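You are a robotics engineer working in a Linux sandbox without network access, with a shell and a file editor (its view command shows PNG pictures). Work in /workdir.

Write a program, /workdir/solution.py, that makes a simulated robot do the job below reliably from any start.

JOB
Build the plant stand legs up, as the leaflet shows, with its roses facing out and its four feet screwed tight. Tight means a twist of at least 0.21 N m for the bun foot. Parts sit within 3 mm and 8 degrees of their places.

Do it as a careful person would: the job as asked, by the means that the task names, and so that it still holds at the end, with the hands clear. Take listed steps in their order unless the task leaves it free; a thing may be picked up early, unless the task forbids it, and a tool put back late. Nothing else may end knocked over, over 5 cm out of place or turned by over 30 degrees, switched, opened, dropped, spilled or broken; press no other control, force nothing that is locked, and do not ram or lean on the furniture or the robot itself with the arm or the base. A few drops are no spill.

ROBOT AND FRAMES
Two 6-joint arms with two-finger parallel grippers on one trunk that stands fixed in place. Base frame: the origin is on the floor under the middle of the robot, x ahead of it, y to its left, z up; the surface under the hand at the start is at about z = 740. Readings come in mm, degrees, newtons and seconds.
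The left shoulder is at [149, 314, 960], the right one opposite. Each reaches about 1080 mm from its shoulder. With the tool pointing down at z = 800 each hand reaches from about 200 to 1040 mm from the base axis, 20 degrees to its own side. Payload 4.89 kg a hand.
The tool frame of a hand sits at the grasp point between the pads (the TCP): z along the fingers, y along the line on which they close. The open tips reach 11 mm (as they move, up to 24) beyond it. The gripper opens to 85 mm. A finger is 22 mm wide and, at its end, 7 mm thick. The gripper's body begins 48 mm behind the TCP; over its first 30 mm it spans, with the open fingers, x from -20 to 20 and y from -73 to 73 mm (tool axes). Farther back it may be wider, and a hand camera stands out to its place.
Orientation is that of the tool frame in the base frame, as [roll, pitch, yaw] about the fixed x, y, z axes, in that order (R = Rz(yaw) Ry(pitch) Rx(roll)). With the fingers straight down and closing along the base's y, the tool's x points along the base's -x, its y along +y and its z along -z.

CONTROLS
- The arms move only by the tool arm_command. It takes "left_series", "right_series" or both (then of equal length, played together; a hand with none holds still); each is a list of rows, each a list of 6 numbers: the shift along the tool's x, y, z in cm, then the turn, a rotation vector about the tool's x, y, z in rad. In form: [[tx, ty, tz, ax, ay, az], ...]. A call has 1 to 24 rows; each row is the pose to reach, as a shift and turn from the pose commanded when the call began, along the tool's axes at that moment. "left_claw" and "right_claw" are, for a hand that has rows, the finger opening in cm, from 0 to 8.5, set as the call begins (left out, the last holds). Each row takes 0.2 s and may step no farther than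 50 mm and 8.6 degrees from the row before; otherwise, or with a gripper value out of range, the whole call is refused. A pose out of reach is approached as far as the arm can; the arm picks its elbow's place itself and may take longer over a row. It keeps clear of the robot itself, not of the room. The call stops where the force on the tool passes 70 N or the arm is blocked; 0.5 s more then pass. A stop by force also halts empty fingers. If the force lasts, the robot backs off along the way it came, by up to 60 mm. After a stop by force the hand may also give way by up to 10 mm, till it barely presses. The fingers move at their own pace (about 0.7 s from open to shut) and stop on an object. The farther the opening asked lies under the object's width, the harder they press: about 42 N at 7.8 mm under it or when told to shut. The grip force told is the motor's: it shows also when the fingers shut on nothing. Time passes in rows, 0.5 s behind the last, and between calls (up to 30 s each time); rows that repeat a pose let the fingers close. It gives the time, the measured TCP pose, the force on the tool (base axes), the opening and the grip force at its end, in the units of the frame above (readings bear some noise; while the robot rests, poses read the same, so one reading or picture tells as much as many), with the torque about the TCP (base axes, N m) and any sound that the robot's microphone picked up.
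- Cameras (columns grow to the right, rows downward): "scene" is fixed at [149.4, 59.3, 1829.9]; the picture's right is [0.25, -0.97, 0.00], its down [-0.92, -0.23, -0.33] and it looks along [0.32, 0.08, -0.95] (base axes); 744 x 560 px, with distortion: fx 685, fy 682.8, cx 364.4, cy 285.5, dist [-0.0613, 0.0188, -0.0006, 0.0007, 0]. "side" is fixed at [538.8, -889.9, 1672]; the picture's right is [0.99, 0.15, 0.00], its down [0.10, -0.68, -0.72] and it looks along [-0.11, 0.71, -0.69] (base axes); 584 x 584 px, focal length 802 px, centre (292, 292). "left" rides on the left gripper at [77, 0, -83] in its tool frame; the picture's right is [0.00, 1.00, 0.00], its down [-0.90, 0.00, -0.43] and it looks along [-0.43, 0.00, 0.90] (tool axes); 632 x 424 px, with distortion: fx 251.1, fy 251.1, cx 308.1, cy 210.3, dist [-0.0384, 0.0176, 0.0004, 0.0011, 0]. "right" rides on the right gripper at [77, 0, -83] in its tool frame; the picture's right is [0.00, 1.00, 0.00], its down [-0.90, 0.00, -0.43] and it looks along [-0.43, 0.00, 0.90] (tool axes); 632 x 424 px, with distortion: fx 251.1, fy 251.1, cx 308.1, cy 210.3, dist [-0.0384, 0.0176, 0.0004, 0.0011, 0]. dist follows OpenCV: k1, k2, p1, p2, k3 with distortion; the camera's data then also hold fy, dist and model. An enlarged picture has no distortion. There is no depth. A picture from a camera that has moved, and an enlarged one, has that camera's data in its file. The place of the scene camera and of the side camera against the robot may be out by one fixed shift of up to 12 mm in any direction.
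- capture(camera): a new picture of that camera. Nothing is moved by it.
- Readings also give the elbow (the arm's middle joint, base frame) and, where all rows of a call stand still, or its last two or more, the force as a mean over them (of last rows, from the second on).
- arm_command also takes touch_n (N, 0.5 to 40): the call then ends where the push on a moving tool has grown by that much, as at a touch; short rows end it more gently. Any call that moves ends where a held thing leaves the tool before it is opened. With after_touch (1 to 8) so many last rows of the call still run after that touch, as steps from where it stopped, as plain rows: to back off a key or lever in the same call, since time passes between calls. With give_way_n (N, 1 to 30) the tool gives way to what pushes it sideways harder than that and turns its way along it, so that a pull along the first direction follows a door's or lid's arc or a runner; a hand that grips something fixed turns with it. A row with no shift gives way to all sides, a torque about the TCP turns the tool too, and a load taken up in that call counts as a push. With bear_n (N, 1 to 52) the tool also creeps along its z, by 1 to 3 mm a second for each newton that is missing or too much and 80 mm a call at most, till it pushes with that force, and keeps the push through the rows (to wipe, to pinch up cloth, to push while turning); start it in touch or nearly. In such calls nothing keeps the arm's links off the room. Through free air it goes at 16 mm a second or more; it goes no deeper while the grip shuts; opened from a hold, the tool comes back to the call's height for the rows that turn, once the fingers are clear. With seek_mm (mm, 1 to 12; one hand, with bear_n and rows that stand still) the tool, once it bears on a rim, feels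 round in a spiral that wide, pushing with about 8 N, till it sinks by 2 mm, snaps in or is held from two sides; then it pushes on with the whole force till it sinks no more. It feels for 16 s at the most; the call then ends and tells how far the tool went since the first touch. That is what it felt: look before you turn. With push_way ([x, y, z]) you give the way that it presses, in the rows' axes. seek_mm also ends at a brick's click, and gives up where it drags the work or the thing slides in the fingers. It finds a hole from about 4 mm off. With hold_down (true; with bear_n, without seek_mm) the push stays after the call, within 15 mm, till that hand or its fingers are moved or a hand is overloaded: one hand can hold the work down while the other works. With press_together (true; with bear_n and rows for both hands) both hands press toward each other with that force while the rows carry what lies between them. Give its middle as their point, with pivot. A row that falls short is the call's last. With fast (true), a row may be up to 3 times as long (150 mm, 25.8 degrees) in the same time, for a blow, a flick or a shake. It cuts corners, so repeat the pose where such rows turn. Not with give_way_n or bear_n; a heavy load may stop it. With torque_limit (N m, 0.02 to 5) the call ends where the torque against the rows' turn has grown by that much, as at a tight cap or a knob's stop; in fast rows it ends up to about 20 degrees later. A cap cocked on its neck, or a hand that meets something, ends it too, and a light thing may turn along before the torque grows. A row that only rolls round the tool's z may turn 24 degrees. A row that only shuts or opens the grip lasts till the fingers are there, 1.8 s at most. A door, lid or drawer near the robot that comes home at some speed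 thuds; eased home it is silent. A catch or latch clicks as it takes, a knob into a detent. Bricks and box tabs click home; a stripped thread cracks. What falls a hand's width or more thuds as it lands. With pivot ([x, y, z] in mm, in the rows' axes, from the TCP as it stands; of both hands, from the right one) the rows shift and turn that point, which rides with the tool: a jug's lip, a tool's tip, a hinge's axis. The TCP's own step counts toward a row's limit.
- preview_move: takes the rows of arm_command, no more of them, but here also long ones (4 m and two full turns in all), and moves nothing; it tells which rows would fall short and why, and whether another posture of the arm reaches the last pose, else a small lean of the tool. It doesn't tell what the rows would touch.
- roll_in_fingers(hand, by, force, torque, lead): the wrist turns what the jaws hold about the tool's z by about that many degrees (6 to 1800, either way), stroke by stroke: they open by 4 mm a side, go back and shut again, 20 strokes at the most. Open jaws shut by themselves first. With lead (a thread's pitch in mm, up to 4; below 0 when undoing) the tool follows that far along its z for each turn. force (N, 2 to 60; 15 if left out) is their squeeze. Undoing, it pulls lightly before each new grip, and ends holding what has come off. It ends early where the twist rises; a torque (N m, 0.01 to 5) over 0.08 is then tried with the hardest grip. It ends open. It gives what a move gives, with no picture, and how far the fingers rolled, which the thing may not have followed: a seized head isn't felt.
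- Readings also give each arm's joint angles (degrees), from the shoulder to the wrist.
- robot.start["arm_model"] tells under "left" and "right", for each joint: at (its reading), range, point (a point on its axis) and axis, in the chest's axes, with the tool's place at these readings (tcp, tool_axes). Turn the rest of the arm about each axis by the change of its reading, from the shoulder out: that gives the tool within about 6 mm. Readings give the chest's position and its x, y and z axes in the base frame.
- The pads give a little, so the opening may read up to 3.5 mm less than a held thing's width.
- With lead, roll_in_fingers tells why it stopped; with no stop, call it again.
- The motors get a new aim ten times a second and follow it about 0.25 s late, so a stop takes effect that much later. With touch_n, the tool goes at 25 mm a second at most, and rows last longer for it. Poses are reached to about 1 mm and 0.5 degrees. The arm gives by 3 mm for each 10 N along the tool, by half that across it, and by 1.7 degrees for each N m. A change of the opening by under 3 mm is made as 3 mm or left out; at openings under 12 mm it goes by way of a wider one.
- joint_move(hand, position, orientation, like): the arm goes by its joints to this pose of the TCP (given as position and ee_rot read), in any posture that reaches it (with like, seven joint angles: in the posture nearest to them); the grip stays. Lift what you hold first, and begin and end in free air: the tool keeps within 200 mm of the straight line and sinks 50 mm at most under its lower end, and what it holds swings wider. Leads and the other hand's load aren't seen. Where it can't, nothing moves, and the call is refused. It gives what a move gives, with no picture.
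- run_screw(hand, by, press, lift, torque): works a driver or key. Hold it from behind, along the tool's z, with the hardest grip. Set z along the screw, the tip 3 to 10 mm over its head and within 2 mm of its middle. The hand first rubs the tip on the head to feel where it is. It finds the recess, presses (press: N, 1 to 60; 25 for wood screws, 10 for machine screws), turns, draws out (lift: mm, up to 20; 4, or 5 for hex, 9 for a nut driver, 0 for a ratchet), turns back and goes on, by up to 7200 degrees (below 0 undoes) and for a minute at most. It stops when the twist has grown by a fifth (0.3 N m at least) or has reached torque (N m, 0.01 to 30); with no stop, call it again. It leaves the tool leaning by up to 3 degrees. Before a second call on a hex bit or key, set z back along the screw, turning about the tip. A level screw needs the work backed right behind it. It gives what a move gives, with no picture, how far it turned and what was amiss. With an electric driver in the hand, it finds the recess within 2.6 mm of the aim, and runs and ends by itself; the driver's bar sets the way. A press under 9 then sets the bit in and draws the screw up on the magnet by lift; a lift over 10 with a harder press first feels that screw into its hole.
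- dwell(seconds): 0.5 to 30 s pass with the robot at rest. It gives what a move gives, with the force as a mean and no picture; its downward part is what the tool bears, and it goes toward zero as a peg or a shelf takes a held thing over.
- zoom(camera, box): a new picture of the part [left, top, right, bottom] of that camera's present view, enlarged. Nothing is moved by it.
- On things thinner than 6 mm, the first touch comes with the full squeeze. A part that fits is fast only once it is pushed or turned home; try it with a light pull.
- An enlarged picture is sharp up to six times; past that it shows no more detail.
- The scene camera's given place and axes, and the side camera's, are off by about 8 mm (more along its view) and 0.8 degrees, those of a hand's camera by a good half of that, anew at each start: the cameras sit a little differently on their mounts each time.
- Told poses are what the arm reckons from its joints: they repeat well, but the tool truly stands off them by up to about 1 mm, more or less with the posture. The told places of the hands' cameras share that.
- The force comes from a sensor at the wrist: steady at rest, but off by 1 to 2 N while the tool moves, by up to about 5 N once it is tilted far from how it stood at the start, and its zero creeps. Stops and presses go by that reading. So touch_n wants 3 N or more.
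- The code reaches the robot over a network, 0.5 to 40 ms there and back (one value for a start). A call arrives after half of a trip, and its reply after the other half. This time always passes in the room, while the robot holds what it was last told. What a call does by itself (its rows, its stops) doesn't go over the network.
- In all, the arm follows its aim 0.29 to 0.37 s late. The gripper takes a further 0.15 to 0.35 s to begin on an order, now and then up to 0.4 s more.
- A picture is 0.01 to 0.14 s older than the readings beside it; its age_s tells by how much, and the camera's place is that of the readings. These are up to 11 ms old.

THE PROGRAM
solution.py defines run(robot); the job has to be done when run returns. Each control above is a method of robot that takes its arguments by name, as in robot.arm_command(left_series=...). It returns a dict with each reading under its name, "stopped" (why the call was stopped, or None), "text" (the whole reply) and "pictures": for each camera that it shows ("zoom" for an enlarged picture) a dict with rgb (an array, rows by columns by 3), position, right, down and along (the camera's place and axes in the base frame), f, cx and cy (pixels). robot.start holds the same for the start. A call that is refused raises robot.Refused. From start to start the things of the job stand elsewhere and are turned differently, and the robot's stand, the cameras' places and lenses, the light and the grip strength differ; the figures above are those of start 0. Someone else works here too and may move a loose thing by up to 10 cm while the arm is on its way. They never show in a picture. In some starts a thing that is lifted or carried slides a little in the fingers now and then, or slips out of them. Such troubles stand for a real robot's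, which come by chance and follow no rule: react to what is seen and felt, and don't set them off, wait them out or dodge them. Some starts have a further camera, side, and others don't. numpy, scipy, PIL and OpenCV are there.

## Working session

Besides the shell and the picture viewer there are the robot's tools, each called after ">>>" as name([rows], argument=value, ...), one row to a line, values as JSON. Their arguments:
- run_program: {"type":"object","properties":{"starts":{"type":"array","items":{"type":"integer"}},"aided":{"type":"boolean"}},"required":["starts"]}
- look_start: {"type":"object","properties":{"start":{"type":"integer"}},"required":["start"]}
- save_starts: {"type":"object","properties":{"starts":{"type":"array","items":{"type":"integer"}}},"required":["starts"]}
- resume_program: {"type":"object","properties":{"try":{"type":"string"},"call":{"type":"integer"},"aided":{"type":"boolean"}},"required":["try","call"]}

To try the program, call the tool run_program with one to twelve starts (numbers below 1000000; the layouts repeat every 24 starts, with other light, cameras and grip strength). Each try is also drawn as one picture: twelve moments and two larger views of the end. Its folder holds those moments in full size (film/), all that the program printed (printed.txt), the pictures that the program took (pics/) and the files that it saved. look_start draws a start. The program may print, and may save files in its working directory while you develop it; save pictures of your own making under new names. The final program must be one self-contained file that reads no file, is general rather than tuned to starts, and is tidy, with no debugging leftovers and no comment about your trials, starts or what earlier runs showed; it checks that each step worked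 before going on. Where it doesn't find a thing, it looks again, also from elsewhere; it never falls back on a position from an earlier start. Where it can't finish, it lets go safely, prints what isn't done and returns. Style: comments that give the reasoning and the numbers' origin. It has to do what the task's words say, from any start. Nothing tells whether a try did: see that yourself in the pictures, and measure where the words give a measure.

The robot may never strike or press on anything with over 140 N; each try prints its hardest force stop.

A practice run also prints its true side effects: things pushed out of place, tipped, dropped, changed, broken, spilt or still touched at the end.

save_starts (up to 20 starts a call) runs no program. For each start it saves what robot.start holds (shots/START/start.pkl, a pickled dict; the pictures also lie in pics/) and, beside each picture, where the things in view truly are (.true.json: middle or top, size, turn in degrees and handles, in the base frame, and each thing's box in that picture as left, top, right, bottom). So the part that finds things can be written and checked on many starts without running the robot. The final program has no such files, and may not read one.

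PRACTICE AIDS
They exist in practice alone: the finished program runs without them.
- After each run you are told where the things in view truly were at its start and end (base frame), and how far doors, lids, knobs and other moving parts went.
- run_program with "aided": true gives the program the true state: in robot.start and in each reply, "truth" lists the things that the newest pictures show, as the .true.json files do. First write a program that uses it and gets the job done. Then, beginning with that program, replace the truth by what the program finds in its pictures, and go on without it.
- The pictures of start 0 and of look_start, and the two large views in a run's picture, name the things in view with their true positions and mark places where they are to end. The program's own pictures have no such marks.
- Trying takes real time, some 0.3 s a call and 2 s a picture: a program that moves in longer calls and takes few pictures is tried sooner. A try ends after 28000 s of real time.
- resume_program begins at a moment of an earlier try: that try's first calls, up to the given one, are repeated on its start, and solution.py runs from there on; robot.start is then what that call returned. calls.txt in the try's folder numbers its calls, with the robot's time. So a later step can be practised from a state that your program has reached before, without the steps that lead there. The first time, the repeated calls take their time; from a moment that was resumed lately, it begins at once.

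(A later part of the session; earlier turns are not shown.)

```bash
cd /workdir; wc -l src/*; cat src/00_head.py src/10_geom.py src/20_shapes.py src/25_parts.py
```

```text
    17 src/00_head.py
    81 src/10_geom.py
   145 src/20_shapes.py
    68 src/25_parts.py
   268 src/30_vision.py
   227 src/40_arm.py
   170 src/50_rig.py
    92 src/60_bench.py
   326 src/65_survey.py
   118 src/70_site.py
   325 src/75_plan.py
   178 src/80_crew.py
   146 src/85_work.py
   322 src/90_build.py
  2483 total
"""Builds the plant stand legs up, in the leaflet's order.

The scene camera finds the bench and the loose parts; a hand camera then fits each part's edges
just before it is gripped, again in the fingers, and together with the stand just before it goes on.
Lengths are in mm, angles in degrees, forces in N. Poses are 4 x 4 matrices in the base frame.
"""
import copy
import functools
import itertools

import cv2
import numpy as np
from scipy.optimize import differential_evolution
from scipy.spatial.transform import Rotation

cv2.setNumThreads(1)


# ---------------------------------------------------------------- poses

def shift(x=0.0, y=0.0, z=0.0):
    T = np.eye(4)
    T[:3, 3] = x, y, z
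    return T


def turn(axis, degrees):
    i, j = {"x": (1, 2), "y": (2, 0), "z": (0, 1)}[axis]
    c, s = np.cos(np.radians(degrees)), np.sin(np.radians(degrees))
    T = np.eye(4)
    T[i, i], T[i, j], T[j, i], T[j, j] = c, -s, s, c
    return T


def inverse(T):
    U = np.eye(4)
    U[:3, :3] = T[:3, :3].T
    U[:3, 3] = -T[:3, :3].T @ T[:3, 3]
    return U


def apply(T, points):
    return np.asarray(points, float) @ T[:3, :3].T + T[:3, 3]


def from_twist(twist):
    """Pose from a shift and a rotation vector in radians."""
    T = shift(*twist[:3])
    T[:3, :3] = Rotation.from_rotvec(twist[3:]).as_matrix()
    return T


def to_twist(T):
    return np.r_[T[:3, 3], Rotation.from_matrix(T[:3, :3]).as_rotvec()]


def apart(A, B):
    """Distance and angle between two poses."""
    twist = to_twist(inverse(A) @ B)
    return norm(twist[:3]), np.degrees(norm(twist[3:]))


def blend(A, B, share):
    return A @ from_twist(share * to_twist(inverse(A) @ B))


def straight(start, goal, stride):
    """Poses that lead from one to another in steps of at most that length and 7.5 degrees."""
    distance, angle = apart(start, goal)
    n = int(max(distance / stride, angle / 7.5)) + 1
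    return [blend(start, goal, (k + 1) / n) for k in range(n)]


def heading(vector):
    return np.degrees(np.arctan2(vector[1], vector[0]))


def wrap(degrees, period=360.0):
    return (degrees + period / 2) % period - period / 2


def norm(vectors):
    return np.sqrt(np.einsum("...i,...i", vectors, vectors))


def largest(vectors):
    """The largest of three coordinates; several times as quick as max."""
    return np.maximum(np.maximum(vectors[..., 0], vectors[..., 1]), vectors[..., 2])


def unit(vectors):
    return vectors / np.maximum(norm(vectors), 1e-9)[..., None]


def hand_pose(point, side, lean=0.0):
    """Fingers down at a point, the camera on the heading `side`, the hand leaning toward the camera."""
    return shift(*point) @ turn("z", side) @ turn("y", lean) @ turn("x", 180)


# ---------------------------------------------------------------- shapes

UP = np.array([0.0, 0.0, 1.0])


def box(x0, x1, y0, y1, z0, z1):
    return np.array([[x0, y0, z0], [x1, y1, z1]], float)


def corners(bounds):
    return np.array(list(itertools.product(*np.transpose(bounds))))


def line_marks(a, b, facing, step):
    """Points, tangents and the surface's normal along a line drawn on a surface."""
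    a, b = np.array(a, float), np.array(b, float)
    n = max(4, int(norm(b - a) / step))
    points = a + np.outer((np.arange(n) + 0.5) / n, b - a)
    return np.c_[points, np.tile(unit(b - a), (n, 1)), np.tile(facing, (n, 1))]


def ring_marks(x, y, z, radius, facing, n=20):
    t = np.arange(n) * 2 * np.pi / n
    c, s, o = np.cos(t), np.sin(t), np.zeros(n)
    return np.c_[x + radius * c, y + radius * s, o + z, -s, c, o, o, o, o + facing]


class Shape:
    """A union of boxes and of solids turned about z, with the lines that a camera sees on it.

    A turned solid is (x, y, profile), the profile a list of (z, radius) from the bottom up.
    `hidden` boxes block the view and the way, but their edges are too vague to be fitted.
    """

    def __init__(self, boxes=(), turned=(), marks=(), hidden=(), step=3.0, bevel=0.5):
        self.boxes = np.array(list(boxes) + list(hidden)).reshape(-1, 2, 3)
        self.turned = [(np.array([x, y]), np.array(profile, float)) for x, y, profile in turned]
        self.marks = np.vstack(list(marks) + [np.zeros((0, 9))])
        self.bevel = bevel
        # Points whose convex hulls make up the shape.
        self.pieces = [corners(b) for b in self.boxes]
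        self.pieces += [np.vstack([ring_marks(*xy, z, r, 1, 12)[:, :3] for z, r in profile]) for xy, profile in self.turned]
        self.hull = np.vstack(self.pieces)
        self.bounds = np.array([self.hull.min(0), self.hull.max(0)])
        self.middle = self.bounds.mean(0)
        self.radius = norm(self.bounds[1] - self.middle)
        self.creases = self._find_creases(boxes, step)
        self.flanks, self.rims, self.grooves = self._find_flanks(step), self._find_rims(step, 1), self._find_rims(step, -1)

    def distance(self, points):
        """Signed distance of points from the shape; measured radially on the turned solids."""
        out = np.full(points.shape[:-1], 1e6)
        for low, high in self.boxes:
            d = np.maximum(low - points, points - high)
            out = np.minimum(out, norm(np.maximum(d, 0)) + np.minimum(largest(d), 0))
        for xy, profile in self.turned:
            z = points[..., 2]
            dr = norm(points[..., :2] - xy) - np.interp(z, *profile.T)
            dz = np.maximum(profile[0, 0] - z, z - profile[-1, 0])
            out = np.minimum(out, np.hypot(np.maximum(dr, 0), np.maximum(dz, 0)) + np.minimum(np.maximum(dr, dz), 0))
        return out

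    def skin(self, step):
        """Points spread over the surface."""
        points = []
        for low, high in self.boxes:
            ticks = [np.linspace(a, b, int(np.ceil((b - a) / step)) + 1) for a, b in zip(low, high)]
            points.append(np.stack(np.meshgrid(*ticks), -1).reshape(-1, 3))
        for xy, profile in self.turned:
            for z in np.linspace(profile[0, 0], profile[-1, 0], int(np.ptp(profile[:, 0]) / step) + 2):
                r = np.interp(z, *profile.T)
                points.append(ring_marks(*xy, z, r, 1, int(2 * np.pi * r / step) + 3)[:, :3])
        points = np.vstack(points)
        return points[self.distance(points) > -0.5]

    def _find_creases(self, boxes, step):
        """Points on the boxes' edges that are outer edges of the union: point, tangent, both normals."""
        rows = [np.zeros((0, 12))]
        for b, axis, i, j in itertools.product(boxes, range(3), (0, 1), (0, 1)):
            u, v = (axis + 1) % 3, (axis + 2) % 3
            ends = np.zeros((2, 3))
            ends[:, axis], ends[:, u], ends[:, v] = b[:, axis] + [0.7, -0.7], b[i, u], b[j, v]
            n1, n2 = np.eye(3)[u] * (2 * i - 1), np.eye(3)[v] * (2 * j - 1)
            line = line_marks(*ends, n1, step)
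            free = [self.distance(line[:, :3] + 0.2 * (s * n1 + t * n2)) > 0 for s, t in ((1, 1), (1, -1), (-1, 1))]
            rows.append(np.c_[line, np.tile(n2, (len(line), 1))][np.all(free, 0)])
        rows = np.vstack(rows)
        return rows[np.sort(np.unique(np.round(rows[:, :3] / (0.3 * step)), axis=0, return_index=True)[1])]

    def _find_flanks(self, step):
        """Points along the turned profiles: axis x and y, z, radius, and the normal's r and z parts."""
        rows = [np.zeros((0, 6))]
        for xy, profile in self.turned:
            for a, b in zip(profile[:-1], profile[1:]):
                n = max(1, int(norm(b - a) / step))
                dz, dr = unit(b - a)
                points = a + np.outer((np.arange(n) + 0.5) / n, b - a)
                rows.append(np.c_[np.tile(xy, (n, 1)), points, np.tile([dz, -dr], (n, 1))])
        return np.vstack(rows)

    def _find_rims(self, step, sign):
        """Points round the outer (sign 1) or inner (-1) corners of the turned profiles: point, tangent, both normals."""
        rows = [np.zeros((0, 12))]
        for xy, profile in self.turned:
            slopes = unit(np.diff(np.vstack([[profile[0, 0], 0], profile, [profile[-1, 0], 0]]), axis=0))
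            for (z, r), below, above in zip(profile, slopes, slopes[1:]):
                if sign * (below[1] - above[1]) > 0:
                    ring = ring_marks(*xy, z, r, 1, int(2 * np.pi * r / step) + 6)
                    radial = np.cross(ring[:, 3:6], UP)
                    rows.append(np.c_[ring[:, :6], *(dz * radial - dr * UP for dz, dr in (below, above))])
        return np.vstack(rows)

    def lines(self, eye):
        """Points and tangents of the creases, outlines and marks that face an eye (in the shape's frame)."""
        marks = self.marks[np.sum(unit(eye - self.marks[:, :3]) * self.marks[:, 6:], 1) > 0.15]
        p, tangent, n1, n2 = np.split(self.creases, 4, 1)
        ray = unit(eye - p)
        f1, f2 = np.sum(ray * n1, 1, keepdims=True), np.sum(ray * n2, 1, keepdims=True)
        # A rounded edge shows at its middle when both faces are seen, else where the ray grazes it.
        out = np.where(f1 * f2 > 0, unit(n1 + n2), unit(np.abs(f2) * n1 + np.abs(f1) * n2))
        seen = np.maximum(f1, f2)[:, 0] > 0.05
        found = [marks[:, :6], np.c_[p + self.bevel * (out - n1 - n2), tangent][seen]]
        p, tangent, n1, n2 = np.split(self.grooves, 4, 1)
        found.append(self.grooves[np.minimum(np.sum((eye - p) * n1, 1), np.sum((eye - p) * n2, 1)) > 0, :6])
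        # On a turned solid the outline runs where the surface turns away from the eye.
        p, tangent, n1, n2 = np.split(self.rims, 4, 1)
        outline = [self.rims[np.sum((eye - p) * n1, 1) * np.sum((eye - p) * n2, 1) < 0, :6]]
        xy, z, r, nr, nz = self.flanks[:, :2], *self.flanks[:, 2:].T
        offset = eye[:2] - xy
        cos = (nr * r - nz * (eye[2] - z)) / np.maximum(nr * norm(offset), 1e-9)
        for sign in (1, -1):
            t = np.arctan2(offset[:, 1], offset[:, 0]) + sign * np.arccos(np.clip(cos, -1, 1))
            radial = np.c_[np.cos(t), np.sin(t)]
            p = np.c_[xy + r[:, None] * radial, z]
            outline.append(np.c_[p, unit(np.cross(np.c_[nr[:, None] * radial, nz], eye - p))][np.abs(cos) < 1])
        outline = np.vstack(outline)
        if not len(self.boxes):
            # A bead hardly shows against the same part's paint behind it.
            beyond = outline[:, None, :3] + unit(outline[:, None, :3] - eye) * np.arange(4, 90, 4.0)[:, None]
            outline = outline[self.distance(beyond).min(1) > -0.4]
        found.append(outline)
        found = np.vstack(found)
        return found[:, :3], found[:, 3:]


# ---------------------------------------------------------------- the kit
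# Sizes were measured in calibrated hand-camera pictures. Each frame has its origin in the middle of
# the underside, as the part stands in the finished piece.

ROD_PITCH = 72.0        # the rods stand this far from the top's middle, along both of its sides
BOARD, ROD_TIP = 16.0, 175.0
BLOCK_HEIGHT, APRON_HEIGHT, LEG_HEIGHT, RAIL_HEIGHT, FOOT_HEIGHT = 40.0, 39.0, 95.0, 12.0, 27.0
RAIL_HOLE = ROD_PITCH * 2 ** 0.5
CORNERS = [(-1, -1), (1, -1), (1, 1), (-1, 1)]

STAND = Shape(
    boxes=[box(-100, 100, -100, 100, 0, BOARD)],
    turned=[(ROD_PITCH * x, ROD_PITCH * y, [(BOARD, 3), (ROD_TIP - 1, 3), (ROD_TIP, 2)]) for x, y in CORNERS],
    marks=[line_marks((90 * a[0], 90 * a[1], BOARD), (90 * b[0], 90 * b[1], BOARD), UP, 4)
           for a, b in zip(CORNERS, CORNERS[1:] + CORNERS[:1])]
    + [ring_marks(ROD_PITCH * x, ROD_PITCH * y, ROD_TIP, 2, 1, 10) for x, y in CORNERS],
    step=7, bevel=1.5)

TIPS = Shape(
    turned=[(ROD_PITCH * x, ROD_PITCH * y, [(ROD_TIP - 40, 3), (ROD_TIP - 1, 3), (ROD_TIP, 2)]) for x, y in CORNERS],
    marks=[ring_marks(ROD_PITCH * x, ROD_PITCH * y, ROD_TIP, 2, 1, 12) for x, y in CORNERS], step=1.5)

# The slots, 7.2 wide and 6 deep, open toward +x and +y.
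BLOCK = Shape(
    boxes=[box(-16, 10, -16, 10, 0, 40), box(10, 16, -16, -3.6, 0, 40),
           box(-16, -3.6, 10, 16, 0, 40), box(3.6, 16, 3.6, 16, 0, 40)],
    marks=[ring_marks(0, 0, BLOCK_HEIGHT, 3.8, 1), ring_marks(0, 0, 0, 3.8, -1)], step=2)
SLOT_RIMS = Shape(hidden=BLOCK.boxes, marks=[
    line_marks((*a[::order], BLOCK_HEIGHT), (*b[::order], BLOCK_HEIGHT), UP, 0.8) for order in (1, -1)
    for a, b in (((10, -3), (10, 3)), ((11, -3.6), (15, -3.6)), ((11, 3.6), (15, 3.6)))])

# The rose and two rows of beads stand out on the side toward -y, where they blur the long edges.
APRON = Shape(
    boxes=[box(-55, 55, -6, 6, 0, APRON_HEIGHT), box(-60, 60, -3.1, 3.1, 0, APRON_HEIGHT)],
    hidden=[box(-53, 53, -8, -5, 0, 7), box(-53, 53, -8, -5, 32, APRON_HEIGHT), box(-30, 30, -10, -5, 11, 28)],
    marks=[line_marks((x, -2.5, z), (x, 2.5, z), facing * UP, 1) for x in (-54.5, 54.5) for z, facing in ((APRON_HEIGHT, 1), (0, -1))],
    step=2.5, bevel=0.8)
APRON_BODY = Shape(hidden=APRON.boxes[:1])

LEG = Shape(
    turned=[(0, 0, [(0, 13.6), (1.3, 15), (5.5, 15), (7, 14), (9, 15), (11.8, 15.4), (14.6, 15), (17.3, 13.8), (20, 15),
                    (23, 15.4), (26, 14.8), (29, 13), (36, 14.3), (55, 13.3), (74, 11.7), (77, 10.8), (79.5, 12.4),
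                    (82, 12.9), (84.5, 12.4), (87, 11), (93.7, 11), (95, 9.8)])],
    marks=[ring_marks(0, 0, LEG_HEIGHT, 3.9, 1), ring_marks(0, 0, 0, 3.9, -1)])

# The notch, half as deep as the rail, is on top.
RAIL = Shape(
    boxes=[box(-114, -10.3, -10, 10, 0, 12), box(10.3, 114, -10, 10, 0, 12), box(-10.3, 10.3, -10, 10, 0, 5.8)],
    marks=[ring_marks(side * RAIL_HOLE, 0, z, 3.8, facing)
           for side in (1, -1) for z, facing in ((RAIL_HEIGHT, 1), (0, -1))], step=4)

# The ring on top is the rim of the brown felt pad.
FOOT = Shape(
    turned=[(0, 0, [(0, 9.8), (3, 12.5), (8, 15.7), (17.5, 16.1), (21, 15.2), (24, 13.1), (26.5, 9.4)])],
    marks=[ring_marks(0, 0, 26.5, 8.1, 1, 30), ring_marks(0, 0, 0, 3.5, -1)], step=2.5)

# The two holders that the kit comes on: a board with pegs for legs, a rack with stops for aprons.
PEG_BOARD = Shape(boxes=[box(-60, 60, -60, 60, 0, 9)], step=5,
                  hidden=[box(-3, 3, -3, 3, 9, 31) + [36 * x, 36 * y, 0] for x, y in CORNERS])
RACK = Shape(boxes=[box(-128.2, 128.2, -40, 40, 0, 6)], step=5,
             hidden=[box(-3, 3, -5, 5, 6, 16) + [x + 13 * side, 34 * y, 0] for x in (-105, -35, 35, 105) for side, y in CORNERS])

# An A3 sheet on a board; its frame has x along the lower edge and y up the sheet. It leans 30 degrees back.
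LEAFLET = Shape(boxes=[box(-210.5, 210.5, 0, 301, -3, 0)], step=8)
LEAFLET_SLOPE = 60.0
EASEL = Shape(hidden=[box(-210.5, 210.5, 0, 301, -170, 0)])
```

```bash
cd /workdir; cat src/30_vision.py src/40_arm.py
```

```text
# ---------------------------------------------------------------- pictures and edge fitting

class View:
    """A picture with its camera. `mounts` holds each camera's measured offset from its told place."""

    def __init__(self, camera, picture, mounts):
        self.camera, self.mounts = camera, mounts
        self.rgb = cv2.GaussianBlur(picture["rgb"].astype(np.float32), (0, 0), 0.8)
        self.open = picture.get("open", np.ones(self.rgb.shape[:2], np.uint8))
        self.focal = np.array([picture["f"], picture.get("fy", picture["f"])])
        # Picture coordinates count from the first pixel's corner, array indices from its middle.
        self.centre = np.array([picture["cx"], picture["cy"]]) - 0.5
        self.lens = picture.get("dist")
        self.told = shift(*picture["position"])
        axes = np.c_[picture["right"], picture["down"], picture["along"]]
        self.told[:3, :3] = Rotation.from_matrix(axes).as_matrix()
        self.slack = np.eye(4)

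    @property
    def pose(self):
        return self.told @ self.mounts[self.camera] @ self.slack

    @property
    def eye(self):
        return self.pose[:3, 3]

    def project(self, points):
        q = apply(inverse(self.pose), points)
        xy = q[..., :2] / np.maximum(q[..., 2:], 1.0)
        if self.lens is not None:
            k1, k2, p1, p2, k3 = self.lens
            x, y = np.clip(xy[..., 0], -3, 3), np.clip(xy[..., 1], -3, 3)
            r = x * x + y * y
            gain = 1 + r * (k1 + r * (k2 + r * k3))
            xy = np.stack([x * gain + 2 * p1 * x * y + p2 * (r + 2 * x * x),
                           y * gain + p1 * (r + 2 * y * y) + 2 * p2 * x * y], -1)
        return xy * self.focal + self.centre

    def shows(self, points, border=3):
        uv = self.project(points)
        return np.all((uv >= border) & (uv < np.array(self.rgb.shape[1::-1]) - 1 - border), -1)

    def clear(self, points):
        """Which points are in the picture and not behind the robot."""
        uv = np.clip(np.rint(self.project(points)), 0, np.array(self.open.shape[::-1]) - 1).astype(int)
        return self.shows(points) & (self.open[uv[..., 1], uv[..., 0]] > 0)

    def cover(self, points):
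        """Mark the outline round these points as hidden by the robot."""
        points = points[apply(inverse(self.pose), points)[:, 2] > 10]
        if len(points) > 2:
            cv2.fillConvexPoly(self.open, cv2.convexHull(np.rint(self.project(points)).astype(np.int32)), 0)

    def cover_fingers(self, opening, margin):
        """For a hand's camera: mark its own fingers, and nothing else, as in the way."""
        self.open[:] = 1
        for b in finger_boxes(opening):
            self.cover(apply(self.tool, corners(b + [[-margin], [margin]])))

    def colours(self, points):
        """Colours at a two-dimensional array of points."""
        uv = self.project(points).astype(np.float32)
        return cv2.remap(self.rgb, uv[..., 0], uv[..., 1], cv2.INTER_LINEAR, borderMode=cv2.BORDER_REPLICATE)

    def pixel(self, points):
        """Size of a pixel at these points."""
        return apply(inverse(self.pose), points)[..., 2] / self.focal[0]


def in_sight(eye, points, solids):
    """Which points no solid (shape, pose, margin) hides from the eye."""
    rays, depth = unit(eye - points), norm(eye - points)
    free = np.ones(len(points), bool)
    for shape, T, margin in solids:
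        offset = apply(T, shape.middle) - points
        along = np.sum(offset * rays, 1)
        reach = shape.radius + max(margin, 0)
        near = free & (norm(offset - along[:, None] * rays) < reach) & (along > -reach)
        if not near.any():
            continue
        # March from where each ray enters the shape's bounding box, in strides that cannot skip a rod.
        U = inverse(T)
        p, d = apply(U, points[near]), rays[near] @ U[:3, :3].T
        grown = shape.bounds + max(margin, 0) * np.array([[-1], [1]])
        t = (grown[:, None] - p) / np.where(np.abs(d) < 1e-9, 1e-9, d)
        first, last = np.maximum(t.min(0).max(1), 0), np.minimum(t.max(0).min(1), depth[near] - 15)
        cut = last > first
        if cut.any():
            first, last = first[cut, None], last[cut, None]
            steps = first + (last - first) * np.linspace(0, 1, int((last - first).max() / 3) + 4)
            blocked = shape.distance(p[cut, None] + steps[..., None] * d[cut, None]).min(1) < margin
            free[np.flatnonzero(near)[cut][blocked]] = False
    return free


class Edges:
    """The lines of a shape that a view should show, and the picture's contrast across each of them."""

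    def __init__(self, view, shape, T, reach, others=()):
        points, tangents = shape.lines(apply(inverse(T), view.eye))
        points, tangents = apply(T, points), tangents @ T[:3, :3].T
        keep = view.clear(points)
        keep[keep] = in_sight(view.eye, points[keep], [(shape, T, -0.35), *others])
        across = np.cross(tangents, unit(view.eye - points))
        keep &= norm(across) > 0.25
        self.points, self.across, tangents = points[keep], unit(across[keep]), tangents[keep]
        self.pixel = view.pixel(self.points)
        if len(self.points) < 8:
            self.points, self.across, self.pixel = self.points[:0], self.across[:0], self.pixel[:0]
            self.offsets, self.contrast = np.linspace(-1, 1, 5), np.zeros((0, 5))
            return
        pixel = np.median(self.pixel)
        reach = max(reach, 3 * pixel)
        stride = max(pixel / 2, reach / 40)
        self.offsets = np.arange(-int(reach / stride) - 2, int(reach / stride) + 3) * stride
        # Contrast is taken over about two pixels, and averaged along the line against the grain.
        gap = max(1, int(round(pixel / stride)))
        samples = self.points[:, None] + self.offsets[:, None] * self.across[:, None]
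        slide = tangents[:, None] * min(1.5 * pixel, 0.7)
        colour = sum(view.colours(samples + k * slide) for k in (-1, 0, 1)) / 3
        self.contrast = np.zeros(samples.shape[:2])
        self.contrast[:, gap:-gap] = norm(colour[:, 2 * gap:] - colour[:, :-2 * gap]) / np.sqrt(3)

    def nearest(self, spread):
        """Offset of the likeliest edge at each point, and how clear it is (0 where there is none)."""
        c = self.contrast
        peak = np.zeros(c.shape, bool)
        # Under 5 grey levels a step is no more than the cameras' grain.
        peak[:, 1:-1] = (c[:, 1:-1] >= c[:, :-2]) & (c[:, 1:-1] > c[:, 2:]) & (c[:, 1:-1] > 5) & (c[:, :-2] * c[:, 2:] > 0)
        spread = np.maximum(spread, 1.2 * self.pixel)[:, None]
        merit = peak * np.sqrt(c) * np.exp(-0.5 * (self.offsets / spread) ** 2)
        rows, k = np.arange(len(c)), np.clip(merit.argmax(1), 1, c.shape[1] - 2)
        low, mid, high = c[rows, k - 1], c[rows, k], c[rows, k + 1]
        fine = np.clip((low - high) / np.minimum(2 * (low - 2 * mid + high), -1e-6), -0.5, 0.5)
        offset = self.offsets[k] + fine * (self.offsets[1] - self.offsets[0])
        return offset, (merit[rows, k] > 0.02) * np.minimum(mid / 20, 1)

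    def slopes(self, frame):
        """How far each edge moves across itself for a twist of the shape in that frame."""
        U = inverse(frame)
        across = self.across @ U[:3, :3].T
        return np.c_[across, np.cross(apply(U, self.points), across)]

    def equations(self, spread):
        """Offsets and their weights; edges far beyond the spread are taken for something else's."""
        offset, clear = self.nearest(spread)
        noise = np.hypot(0.12, 0.3 * self.pixel)
        return offset, clear / noise ** 2 / (1 + (offset / np.maximum(0.6 * spread, noise)) ** 2) ** 2

    def matches(self):
        """How well the picture shows each point's line where it should be, from 0 to 1."""
        offset, clear = self.nearest(0.4)
        return (np.abs(offset) < np.maximum(0.55, 0.8 * self.pixel)) * np.sqrt(clear)

    def support(self):
        return float(np.mean(self.matches())) if len(self.points) else 0.0

    def proof(self, frame, directions):
        """The support, with each point counted by how much it tells about these directions of a twist.

        A long edge says nothing about a slide along it, and must not outvote the short ones across.
        """
        slopes = self.slopes(frame)[:, directions]
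        leverage = np.sum(slopes @ np.linalg.inv(slopes.T @ slopes + 0.05 * np.eye(len(directions))) * slopes, 1)
        return float(self.matches() @ leverage) / max(leverage.sum(), 2)


def spreads(mm, degrees):
    return np.maximum(np.r_[mm, np.radians(degrees)], 1e-6)


def fit(views, shape, T, freedom, reach, others=(), frame=None):
    """Move a shape from pose T onto its edges in the views; gives the pose and its support.

    `freedom` says how far it may have shifted and turned, along the axes of `frame` (by default the
    base's axes at the shape's middle); `reach` is how far from T its edges are looked for.
    """
    frame = shift(*apply(T, shape.middle)) if frame is None else frame
    twist = np.zeros(6)

    def moved():
        return frame @ from_twist(twist) @ inverse(frame) @ T

    if reach > 2:
        twist = _best_jump([Edges(v, shape, T, 1.6 * reach, others) for v in views], frame, freedom, reach)
    for spread in [s for s in (4.0, 3.0, 2.2) if s < reach / 3] + [1.5, 1.0, 0.6, 0.4, 0.3]:
        normal, pull = np.diag(freedom ** -2), -twist / freedom ** 2
        for view in views:
            edges = Edges(view, shape, moved(), 2.5 * spread, others)
            offset, weight = edges.equations(spread)
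            slopes = edges.slopes(shift(*frame[:3, :3] @ twist[:3]) @ frame)
            # Neighbouring points err alike, so a view counts as some 30 separate readings.
            weight = weight * min(1, 30 / max(len(weight), 1))
            normal += slopes.T @ (slopes * weight[:, None])
            pull += slopes.T @ (offset * weight)
        twist = twist + np.linalg.solve(normal, pull)
    edges = [Edges(v, shape, moved(), 1.2, others) for v in views]
    count = sum(len(e.points) for e in edges)
    return moved(), sum(e.support() * len(e.points) for e in edges) / max(count, 20)


def _best_jump(edge_sets, frame, freedom, reach):
    """Try a grid of twists over the three freest directions; gives the one that meets most edges."""
    edge_sets = [e for e in edge_sets if len(e.points)]
    if not edge_sets:
        return np.zeros(6)
    slopes = [e.slopes(frame) for e in edge_sets]
    lever = np.maximum(np.percentile(np.abs(np.vstack(slopes)), 90, 0), 1e-3)
    span = np.minimum(2.5 * freedom * lever, reach)
    axes = [np.zeros(1)] * 6
    for k in np.argsort(-span)[:3]:
        n = min(int(span[k] / 0.7), 8)
        axes[k] = np.linspace(-1, 1, 2 * n + 1) * (n > 0) * span[k] / lever[k]
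    twists = np.stack(np.meshgrid(*axes, indexing="ij"), -1).reshape(-1, 6)
    merit = np.zeros(len(twists))
    for edges, slope in zip(edge_sets, slopes):
        stride = edges.offsets[1] - edges.offsets[0]
        strength = np.sqrt(np.clip(edges.contrast - 4, 0, 40)).astype(np.float32)
        width = 2 * int(max(0.35, reach / 20) / stride) + 1
        strength = cv2.dilate(strength, np.ones((1, width), np.uint8))
        rows = np.arange(0, len(slope), 1 + len(slope) // 250)
        at = np.rint((twists @ slope[rows].T - edges.offsets[0]) / stride).astype(int)
        merit += strength[rows, np.clip(at, 0, strength.shape[1] - 1)].mean(1) * len(slope)
    return twists[np.argmax(merit * (1 - 0.01 * np.sum((twists / freedom) ** 2, 1)))]


def adjust_mounts(views, things, mounts, doubts, table):
    """Refine the cameras' mounts, the things' places and the table's height together; gives that height.

    `things` are (shape, pose) lists that are changed in place; `doubts` maps each camera to be
    refined to how far off its mount may be.
    """
    cameras = list(doubts)
    first_view = 6 * len(cameras)
    first_thing = first_view + 6 * len(views)
    # The arm stands off its told pose by up to 1 mm, which differs from view to view.
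    view_doubts = [spreads([0.3] * 3, [0.03] * 3) if v.camera in HANDS else np.full(6, 1e-6) for v in views]
    doubt = np.concatenate([doubts[c] for c in cameras] + view_doubts + [[20, 20, 0.2]] * len(things) + [[1.0]])
    total = np.zeros(len(doubt))
    total[first_view:first_thing] = np.concatenate([to_twist(view.slack) for view in views])
    for spread in (2.0, 1.2, 0.7, 0.4, 0.3):
        normal, pull = np.diag(doubt ** -2), -total / doubt ** 2
        for (i, view), (j, (shape, T)) in itertools.product(enumerate(views), enumerate(things)):
            others = [(s, U, 0.5) for k, (s, U) in enumerate(things) if k != j]
            edges = Edges(view, shape, T, 2.5 * spread, others)
            offset, weight = edges.equations(spread)
            slopes = np.zeros((len(offset), len(doubt)))
            own = edges.slopes(shift(*T[:3, 3]))
            slopes[:, first_thing + 3 * j:first_thing + 3 * j + 3], slopes[:, -1] = own[:, [0, 1, 5]], own[:, 2]
            slopes[:, first_view + 6 * i:first_view + 6 * i + 6] = -edges.slopes(view.pose)
            if view.camera in cameras:
                k = 6 * cameras.index(view.camera)
                slopes[:, k:k + 6] = -edges.slopes(view.pose)
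            normal += slopes.T @ (slopes * weight[:, None]) / 5
            pull += slopes.T @ (offset * weight) / 5
        step = np.linalg.solve(normal, pull)
        total += step
        for k, camera in enumerate(cameras):
            mounts[camera] = mounts[camera] @ from_twist(step[6 * k:6 * k + 6])
        for i, view in enumerate(views):
            view.slack = view.slack @ from_twist(step[first_view + 6 * i:first_view + 6 * i + 6])
        for j, thing in enumerate(things):
            x, y, yaw = step[first_thing + 3 * j:first_thing + 3 * j + 3]
            at = thing[1][:3, 3]
            thing[1] = shift(*(at + [x, y, step[-1]])) @ turn("z", np.degrees(yaw)) @ shift(*-at) @ thing[1]
    return table + total[-1]


# ---------------------------------------------------------------- the arms and their room

HANDS = ("left", "right")
# The beam that carries the arms, and the mast behind it.
TRUNK = Shape(hidden=[box(-140, 165, -555, 555, 700, 800), box(-100, -40, -30, 30, 800, 2000)])
# A part that tips in the fingers turns about the patch where the pads' ends press on it.
PADS = shift(z=17)


def tip_reach(opening):
    """How far the fingertips lie beyond the TCP: each finger swings on a 57 mm link."""
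    return np.sqrt(57.0 ** 2 - (opening / 2 - 5) ** 2) - 32.3


def finger_boxes(opening):
    """Both fingers with their links, and the palm, in the tool frame; measured with the other hand's camera."""
    h, tip = opening / 2, tip_reach(opening)
    elbow = 64.5 + 0.13 * opening
    finger = [box(-11, 11, h, h + 7.5, tip - 38, tip), box(-9, 9, h, h + 14, tip - 45, tip - 6.5),
              box(-15, 15, h + 2, h + 34, tip - 62, tip - 44), box(-19.5, 19.5, h / 2 + 4, h + 12, -90, tip - 52),
              box(-15, 15, h + 15, (h + 34 + elbow) / 2, -80, tip - 58), box(-15, 15, 40, elbow, -98, tip - 76)]
    return finger + [np.sort(b * [1, -1, 1], 0) for b in finger] + [box(-20, 20, -42, 42, -105, -56), box(-3, 3, -42, 42, -56, -48)]


@functools.cache
def hand_skin(opening):
    """Points over the whole hand: fingers, wrist coupling, its plug, and the camera on its stalk."""
    palm, plug = box(-20, 20, -42, 42, -56, -48), box(-57, -33, -18, 18, -126, -84)
    camera = [box(36, 53, -6, 6, -130, -112), box(53, 70, -6, 6, -122, -104), box(64, 102, -13, 13, -120, -84)]
    return Shape(hidden=finger_boxes(opening) + [palm, plug] + camera, turned=[(0, 0, [(-165, 38), (-101, 38)])]).skin(6)


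class Arm:
    """A six-joint arm whose right one mirrors the left; lengths come from the robot's own arm model."""

    def __init__(self, hand, start):
        model = start["arm_model"][hand]
        self.mirror = np.array([1.0, 1.0 if hand == "left" else -1.0, 1.0])
        points = np.array(model["point"]) * self.mirror
        self.base = points[0] + np.array(start["chest position"]) * self.mirror
        sideways = np.array(model["axis"][1]) * self.mirror
        sideways *= -np.sign(sideways @ (points[1] - points[0]))
        self.offsets = (points - points[0]) @ sideways
        flat = points - np.outer(self.offsets, sideways)
        self.upper, self.fore = norm(flat[3] - flat[1]), norm(flat[4] - flat[3])
        self.wrist = abs((points[6] - points[5]) @ (np.array(model["axis"][5]) * self.mirror))
        self.tool = abs((np.array(model["tcp"]) - model["point"][5]) @ np.array(model["axis"][6]))
        self.shoulder = self.base * self.mirror
        # No fingertip gets farther from the shoulder than this.
        self.reach = np.hypot(self.upper + self.fore + np.hypot(self.wrist, self.tool), self.offsets[5]) + 30
        # Stay off the joints' ends, the stretched elbow and the wrist's two singular angles.
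        self.limits = np.delete(np.array(model["range"]), 2, 0) + [6, -6]
        self.limits[2, 0], self.limits[4] = 10, (20, 160)

    def solve(self, T):
        """Joint angles (elbow up) for a tool pose, or None."""
        x, z, tcp = T[:3, 0] * self.mirror, T[:3, 2] * self.mirror, T[:3, 3] * self.mirror
        centre = tcp - self.tool * z - self.base
        radius = np.hypot(*centre[:2])
        if radius < 1.4 * abs(self.offsets[5]):
            return None
        swing = np.arctan2(centre[1], centre[0]) - np.arcsin(self.offsets[5] / radius)
        ahead, side = np.array([[np.cos(swing), np.sin(swing), 0], [-np.sin(swing), np.cos(swing), 0]])
        pitch = np.arctan2(-z @ ahead, -z[2])
        link = np.cos(pitch) * ahead - [0, 0, np.sin(pitch)]
        end = centre - self.wrist * link
        r, h = end @ ahead, end[2]
        cos = (r * r + h * h - self.upper ** 2 - self.fore ** 2) / (2 * self.upper * self.fore)
        if abs(cos) > 1:
            return None
        bend = np.arccos(cos)
        lift = np.arctan2(r, h) - np.arctan2(self.fore * np.sin(bend), self.upper + self.fore * cos)
        roll = np.arctan2(np.cross(link, x) @ z, -link @ x)
        q = np.degrees([-swing, lift, bend, lift + bend - pitch, np.arccos(np.clip(-z @ side, -1, 1)), roll])
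        return q if np.all((q >= self.limits[:, 0]) & (q <= self.limits[:, 1])) else None

    def play(self, Q):
        """How far the joints are from their limits, at the least."""
        return np.minimum(Q - self.limits[:, 0], self.limits[:, 1] - Q).min()

    def place(self, Q):
        """Tool poses for rows of joint angles, and balls (x, y, z, radius) that cover the links."""
        swing, lift, bend, dip, fold, roll = np.radians(np.atleast_2d(Q)).T[:, :, None]
        up = np.array([0, 0, 1.0])
        ahead = np.cos(swing) * [1, 0, 0] - np.sin(swing) * [0, 1, 0]
        side = np.cross(up, ahead)
        elbow = self.base + self.upper * (np.sin(lift) * ahead + np.cos(lift) * up)
        end = elbow + self.fore * (np.sin(lift + bend) * ahead + np.cos(lift + bend) * up)
        pitch = lift + bend - dip
        link = np.cos(pitch) * ahead - np.sin(pitch) * up
        z = -np.sin(fold) * (np.sin(pitch) * ahead + np.cos(pitch) * up) - np.cos(fold) * side
        x = -np.cos(roll) * link + np.sin(roll) * np.cross(z, link)
        knee = end + self.offsets[5] * side
        centre = knee + self.wrist * link
        tcp = centre + self.tool * z
        outer, inner = self.offsets[1] * side, self.offsets[3] * side
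        base = self.base + 0 * side
        # Tubes and joint housings from the shoulder out, the radii 3 mm up for the dips between balls; then the hand.
        links = [(base - 130 * up, base + 15 * up, 66, 3), (base, base + 1.15 * outer, 66, 3),
                 (base + outer, elbow + outer, 54, 12), (elbow + 1.15 * outer, elbow + inner, 62, 4),
                 (elbow + inner, end + inner, 42, 15), (end + inner + 25 * side, knee, 43, 7),
                 (knee - 25 * link, centre, 43, 6), (centre - 25 * z, centre + 80 * z, 42, 6),
                 (tcp - 130 * z, tcp - 20 * z, 62, 3), (tcp - 100 * z + 83 * x, tcp - 115 * z + 55 * x, 25, 2)]
        balls = []
        for a, b, radius, n in links:
            middles = (a[:, None] + np.linspace(0, 1, n)[:, None] * (b - a)[:, None]) * self.mirror
            balls.append(np.concatenate([middles, np.full(middles.shape[:2] + (1,), radius)], 2))
        T = np.tile(np.eye(4), (len(x), 1, 1))
        T[:, :3, 0], T[:, :3, 2], T[:, :3, 3] = x * self.mirror, z * self.mirror, tcp * self.mirror
        T[:, :3, 1] = np.cross(T[:, :3, 2], T[:, :3, 0])
        return T, np.concatenate(balls, 1)


# Slices of the balls that Arm.place gives.
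INNER_LINKS, MOVING_LINKS, HAND_BALLS = slice(0, 34), slice(6, 56), slice(56, 61)


def ball_gap(a, b):
    """Least gap between two sets of balls, for each row of the first."""
    return (norm(a[:, :, None, :3] - b[..., None, :, :3]) - a[:, :, None, 3] - b[..., None, :, 3]).min((1, 2))


class Room:
    """What one arm has to keep clear of: solids (shape, pose, margin) and the other arm's balls."""

    def __init__(self, arm, solids, other_arm):
        self.arm, self.other_arm = arm, other_arm
        self.solids = [(shape, inverse(T), margin) for shape, T, margin in solids]

    def gaps(self, Q, skin, enough=25.0):
        """The gap left beyond each obstacle's margin, up to `enough`, for each row of joint angles."""
        T, balls = self.arm.place(Q)
        links = balls[:, MOVING_LINKS]
        gaps = np.full((len(self.solids) + 2, len(T)), enough)
        gaps[-1] = ball_gap(balls[:, 6:], self.other_arm) - 30
        gaps[-2] = ball_gap(balls[:, HAND_BALLS], balls[:, INNER_LINKS])
        middle = np.array([15.0, 0.0, -70.0])
        spread = norm(skin - middle).max()
        middles = T[:, :3, :3] @ middle + T[:, :3, 3]
        for gap, (shape, U, margin) in zip(gaps, self.solids):
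            for points, radii, rows in self._near(shape, U, margin + enough, T, skin, middles, spread, links):
                np.minimum.at(gap, rows, shape.distance(points) - radii - margin)
        return np.minimum(gaps.T, enough)

    @staticmethod
    def _near(shape, U, reach, T, skin, middles, spread, links):
        """The points of hand and links that come near a solid, in its frame, with radii and rows."""
        def outside(points):
            return largest(np.abs(points - shape.middle) - (shape.bounds[1] - shape.middle))

        points = apply(U, links[..., :3])
        near = outside(points) < links[..., 3] + reach
        if near.any():
            yield points[near], links[..., 3][near], np.nonzero(near)[0]
        rows = np.flatnonzero(outside(apply(U, middles)) < spread + reach)
        if len(rows):
            local = U @ T[rows]
            points = skin @ local[:, :3, :3].transpose(0, 2, 1) + local[:, None, :3, 3]
            near = outside(points) < reach
            if near.any():
                yield points[near], 0.0, rows[np.nonzero(near)[0]]

    def gap_along(self, poses, skin, enough=8.0):
        """Least gap at these tool poses; far below zero where the arm cannot take one of them."""
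        Q = [self.arm.solve(T) for T in poses]
        if any(q is None for q in Q):
            return -1000.0
        return self.gaps(np.array(Q), skin, enough).min()

    def is_free(self, a, b, skin, margin):
        """Whether the straight way between two sets of joint angles keeps the margin."""
        n = int(np.abs(b - a) @ [12, 12, 9, 5, 4, 2] / 12) + 2
        Q = np.linspace(a, b, n)
        return all(np.all(self.gaps(Q[k::4], skin, 13.0) >= margin) for k in (2, 0, 1, 3) if k < n)

    def route(self, start, goal, skin, thorough=True):
        """Joint angles to pass through from start to goal, or None."""
        ends = np.array([start, goal])
        # Keep 12 mm in hand; where an end of the way is nearer to an obstacle, come no nearer than that.
        margin = np.minimum(12.0, self.gaps(ends, skin).min(0) - 0.5)
        if self.is_free(start, goal, skin, margin):
            return [start, goal]
        # Next simplest is up, across and down; near full stretch the arm has to draw in as it rises.
        tools = self.arm.place(ends)[0]
        inward = unit((self.arm.shoulder - tools[:, :3, 3]) * [1, 1, 0])
        for rise, draw in itertools.product((0, 40, 80, 130, 190), (0, 70, 160)):
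            top = tools[:, 2, 3].max() + rise
            raised = [self.arm.solve(shift(*draw * d + [0, 0, top - T[2, 3]]) @ T) for T, d in zip(tools, inward)]
            if all(q is not None for q in raised):
                way = [start, *raised, goal]
                if all(self.is_free(a, b, skin, margin) for a, b in zip(way, way[1:])):
                    return self._shorten(way, skin, margin)
        way = self._grow_trees(start, goal, skin, margin) if thorough else None
        return way and self._shorten(way, skin, margin)

    def _shorten(self, way, skin, margin):
        short, at = [way[0]], 0
        while at < len(way) - 1:
            at = next(k for k in range(len(way) - 1, at, -1) if k == at + 1 or self.is_free(way[at], way[k], skin, margin))
            short.append(way[at])
        return short

    def _grow_trees(self, start, goal, skin, margin):
        """Random trees from both ends, over postures in which the fingers still point downward."""
        random = np.random.default_rng(0)
        trees = [[[start]], [[goal]]]
        low, high = np.minimum(start, goal), np.maximum(start, goal)
        slack = np.array([30, 35, 40, 50, 30, 60])
        low, high = np.maximum(low - slack, self.arm.limits[:, 0]), np.minimum(high + slack, self.arm.limits[:, 1])
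        for k in range(600):
            aim = random.uniform(low, high)
            if abs(aim[1] + aim[2] - aim[3]) > 60:
                continue
            reached = []
            for tree, stride in ((trees[k % 2], 25), (trees[1 - k % 2], 400)):
                branch = min(tree, key=lambda b: norm(b[-1] - aim))
                aim = branch[-1] + (aim - branch[-1]) * min(1, stride / norm(aim - branch[-1]))
                if not self.is_free(branch[-1], aim, skin, margin):
                    break
                tree.append(branch + [aim])
                reached.append(tree[-1])
            if len(reached) == 2:
                first, second = reached[::-1] if k % 2 else reached
                return first + second[-2::-1]
        return None
```

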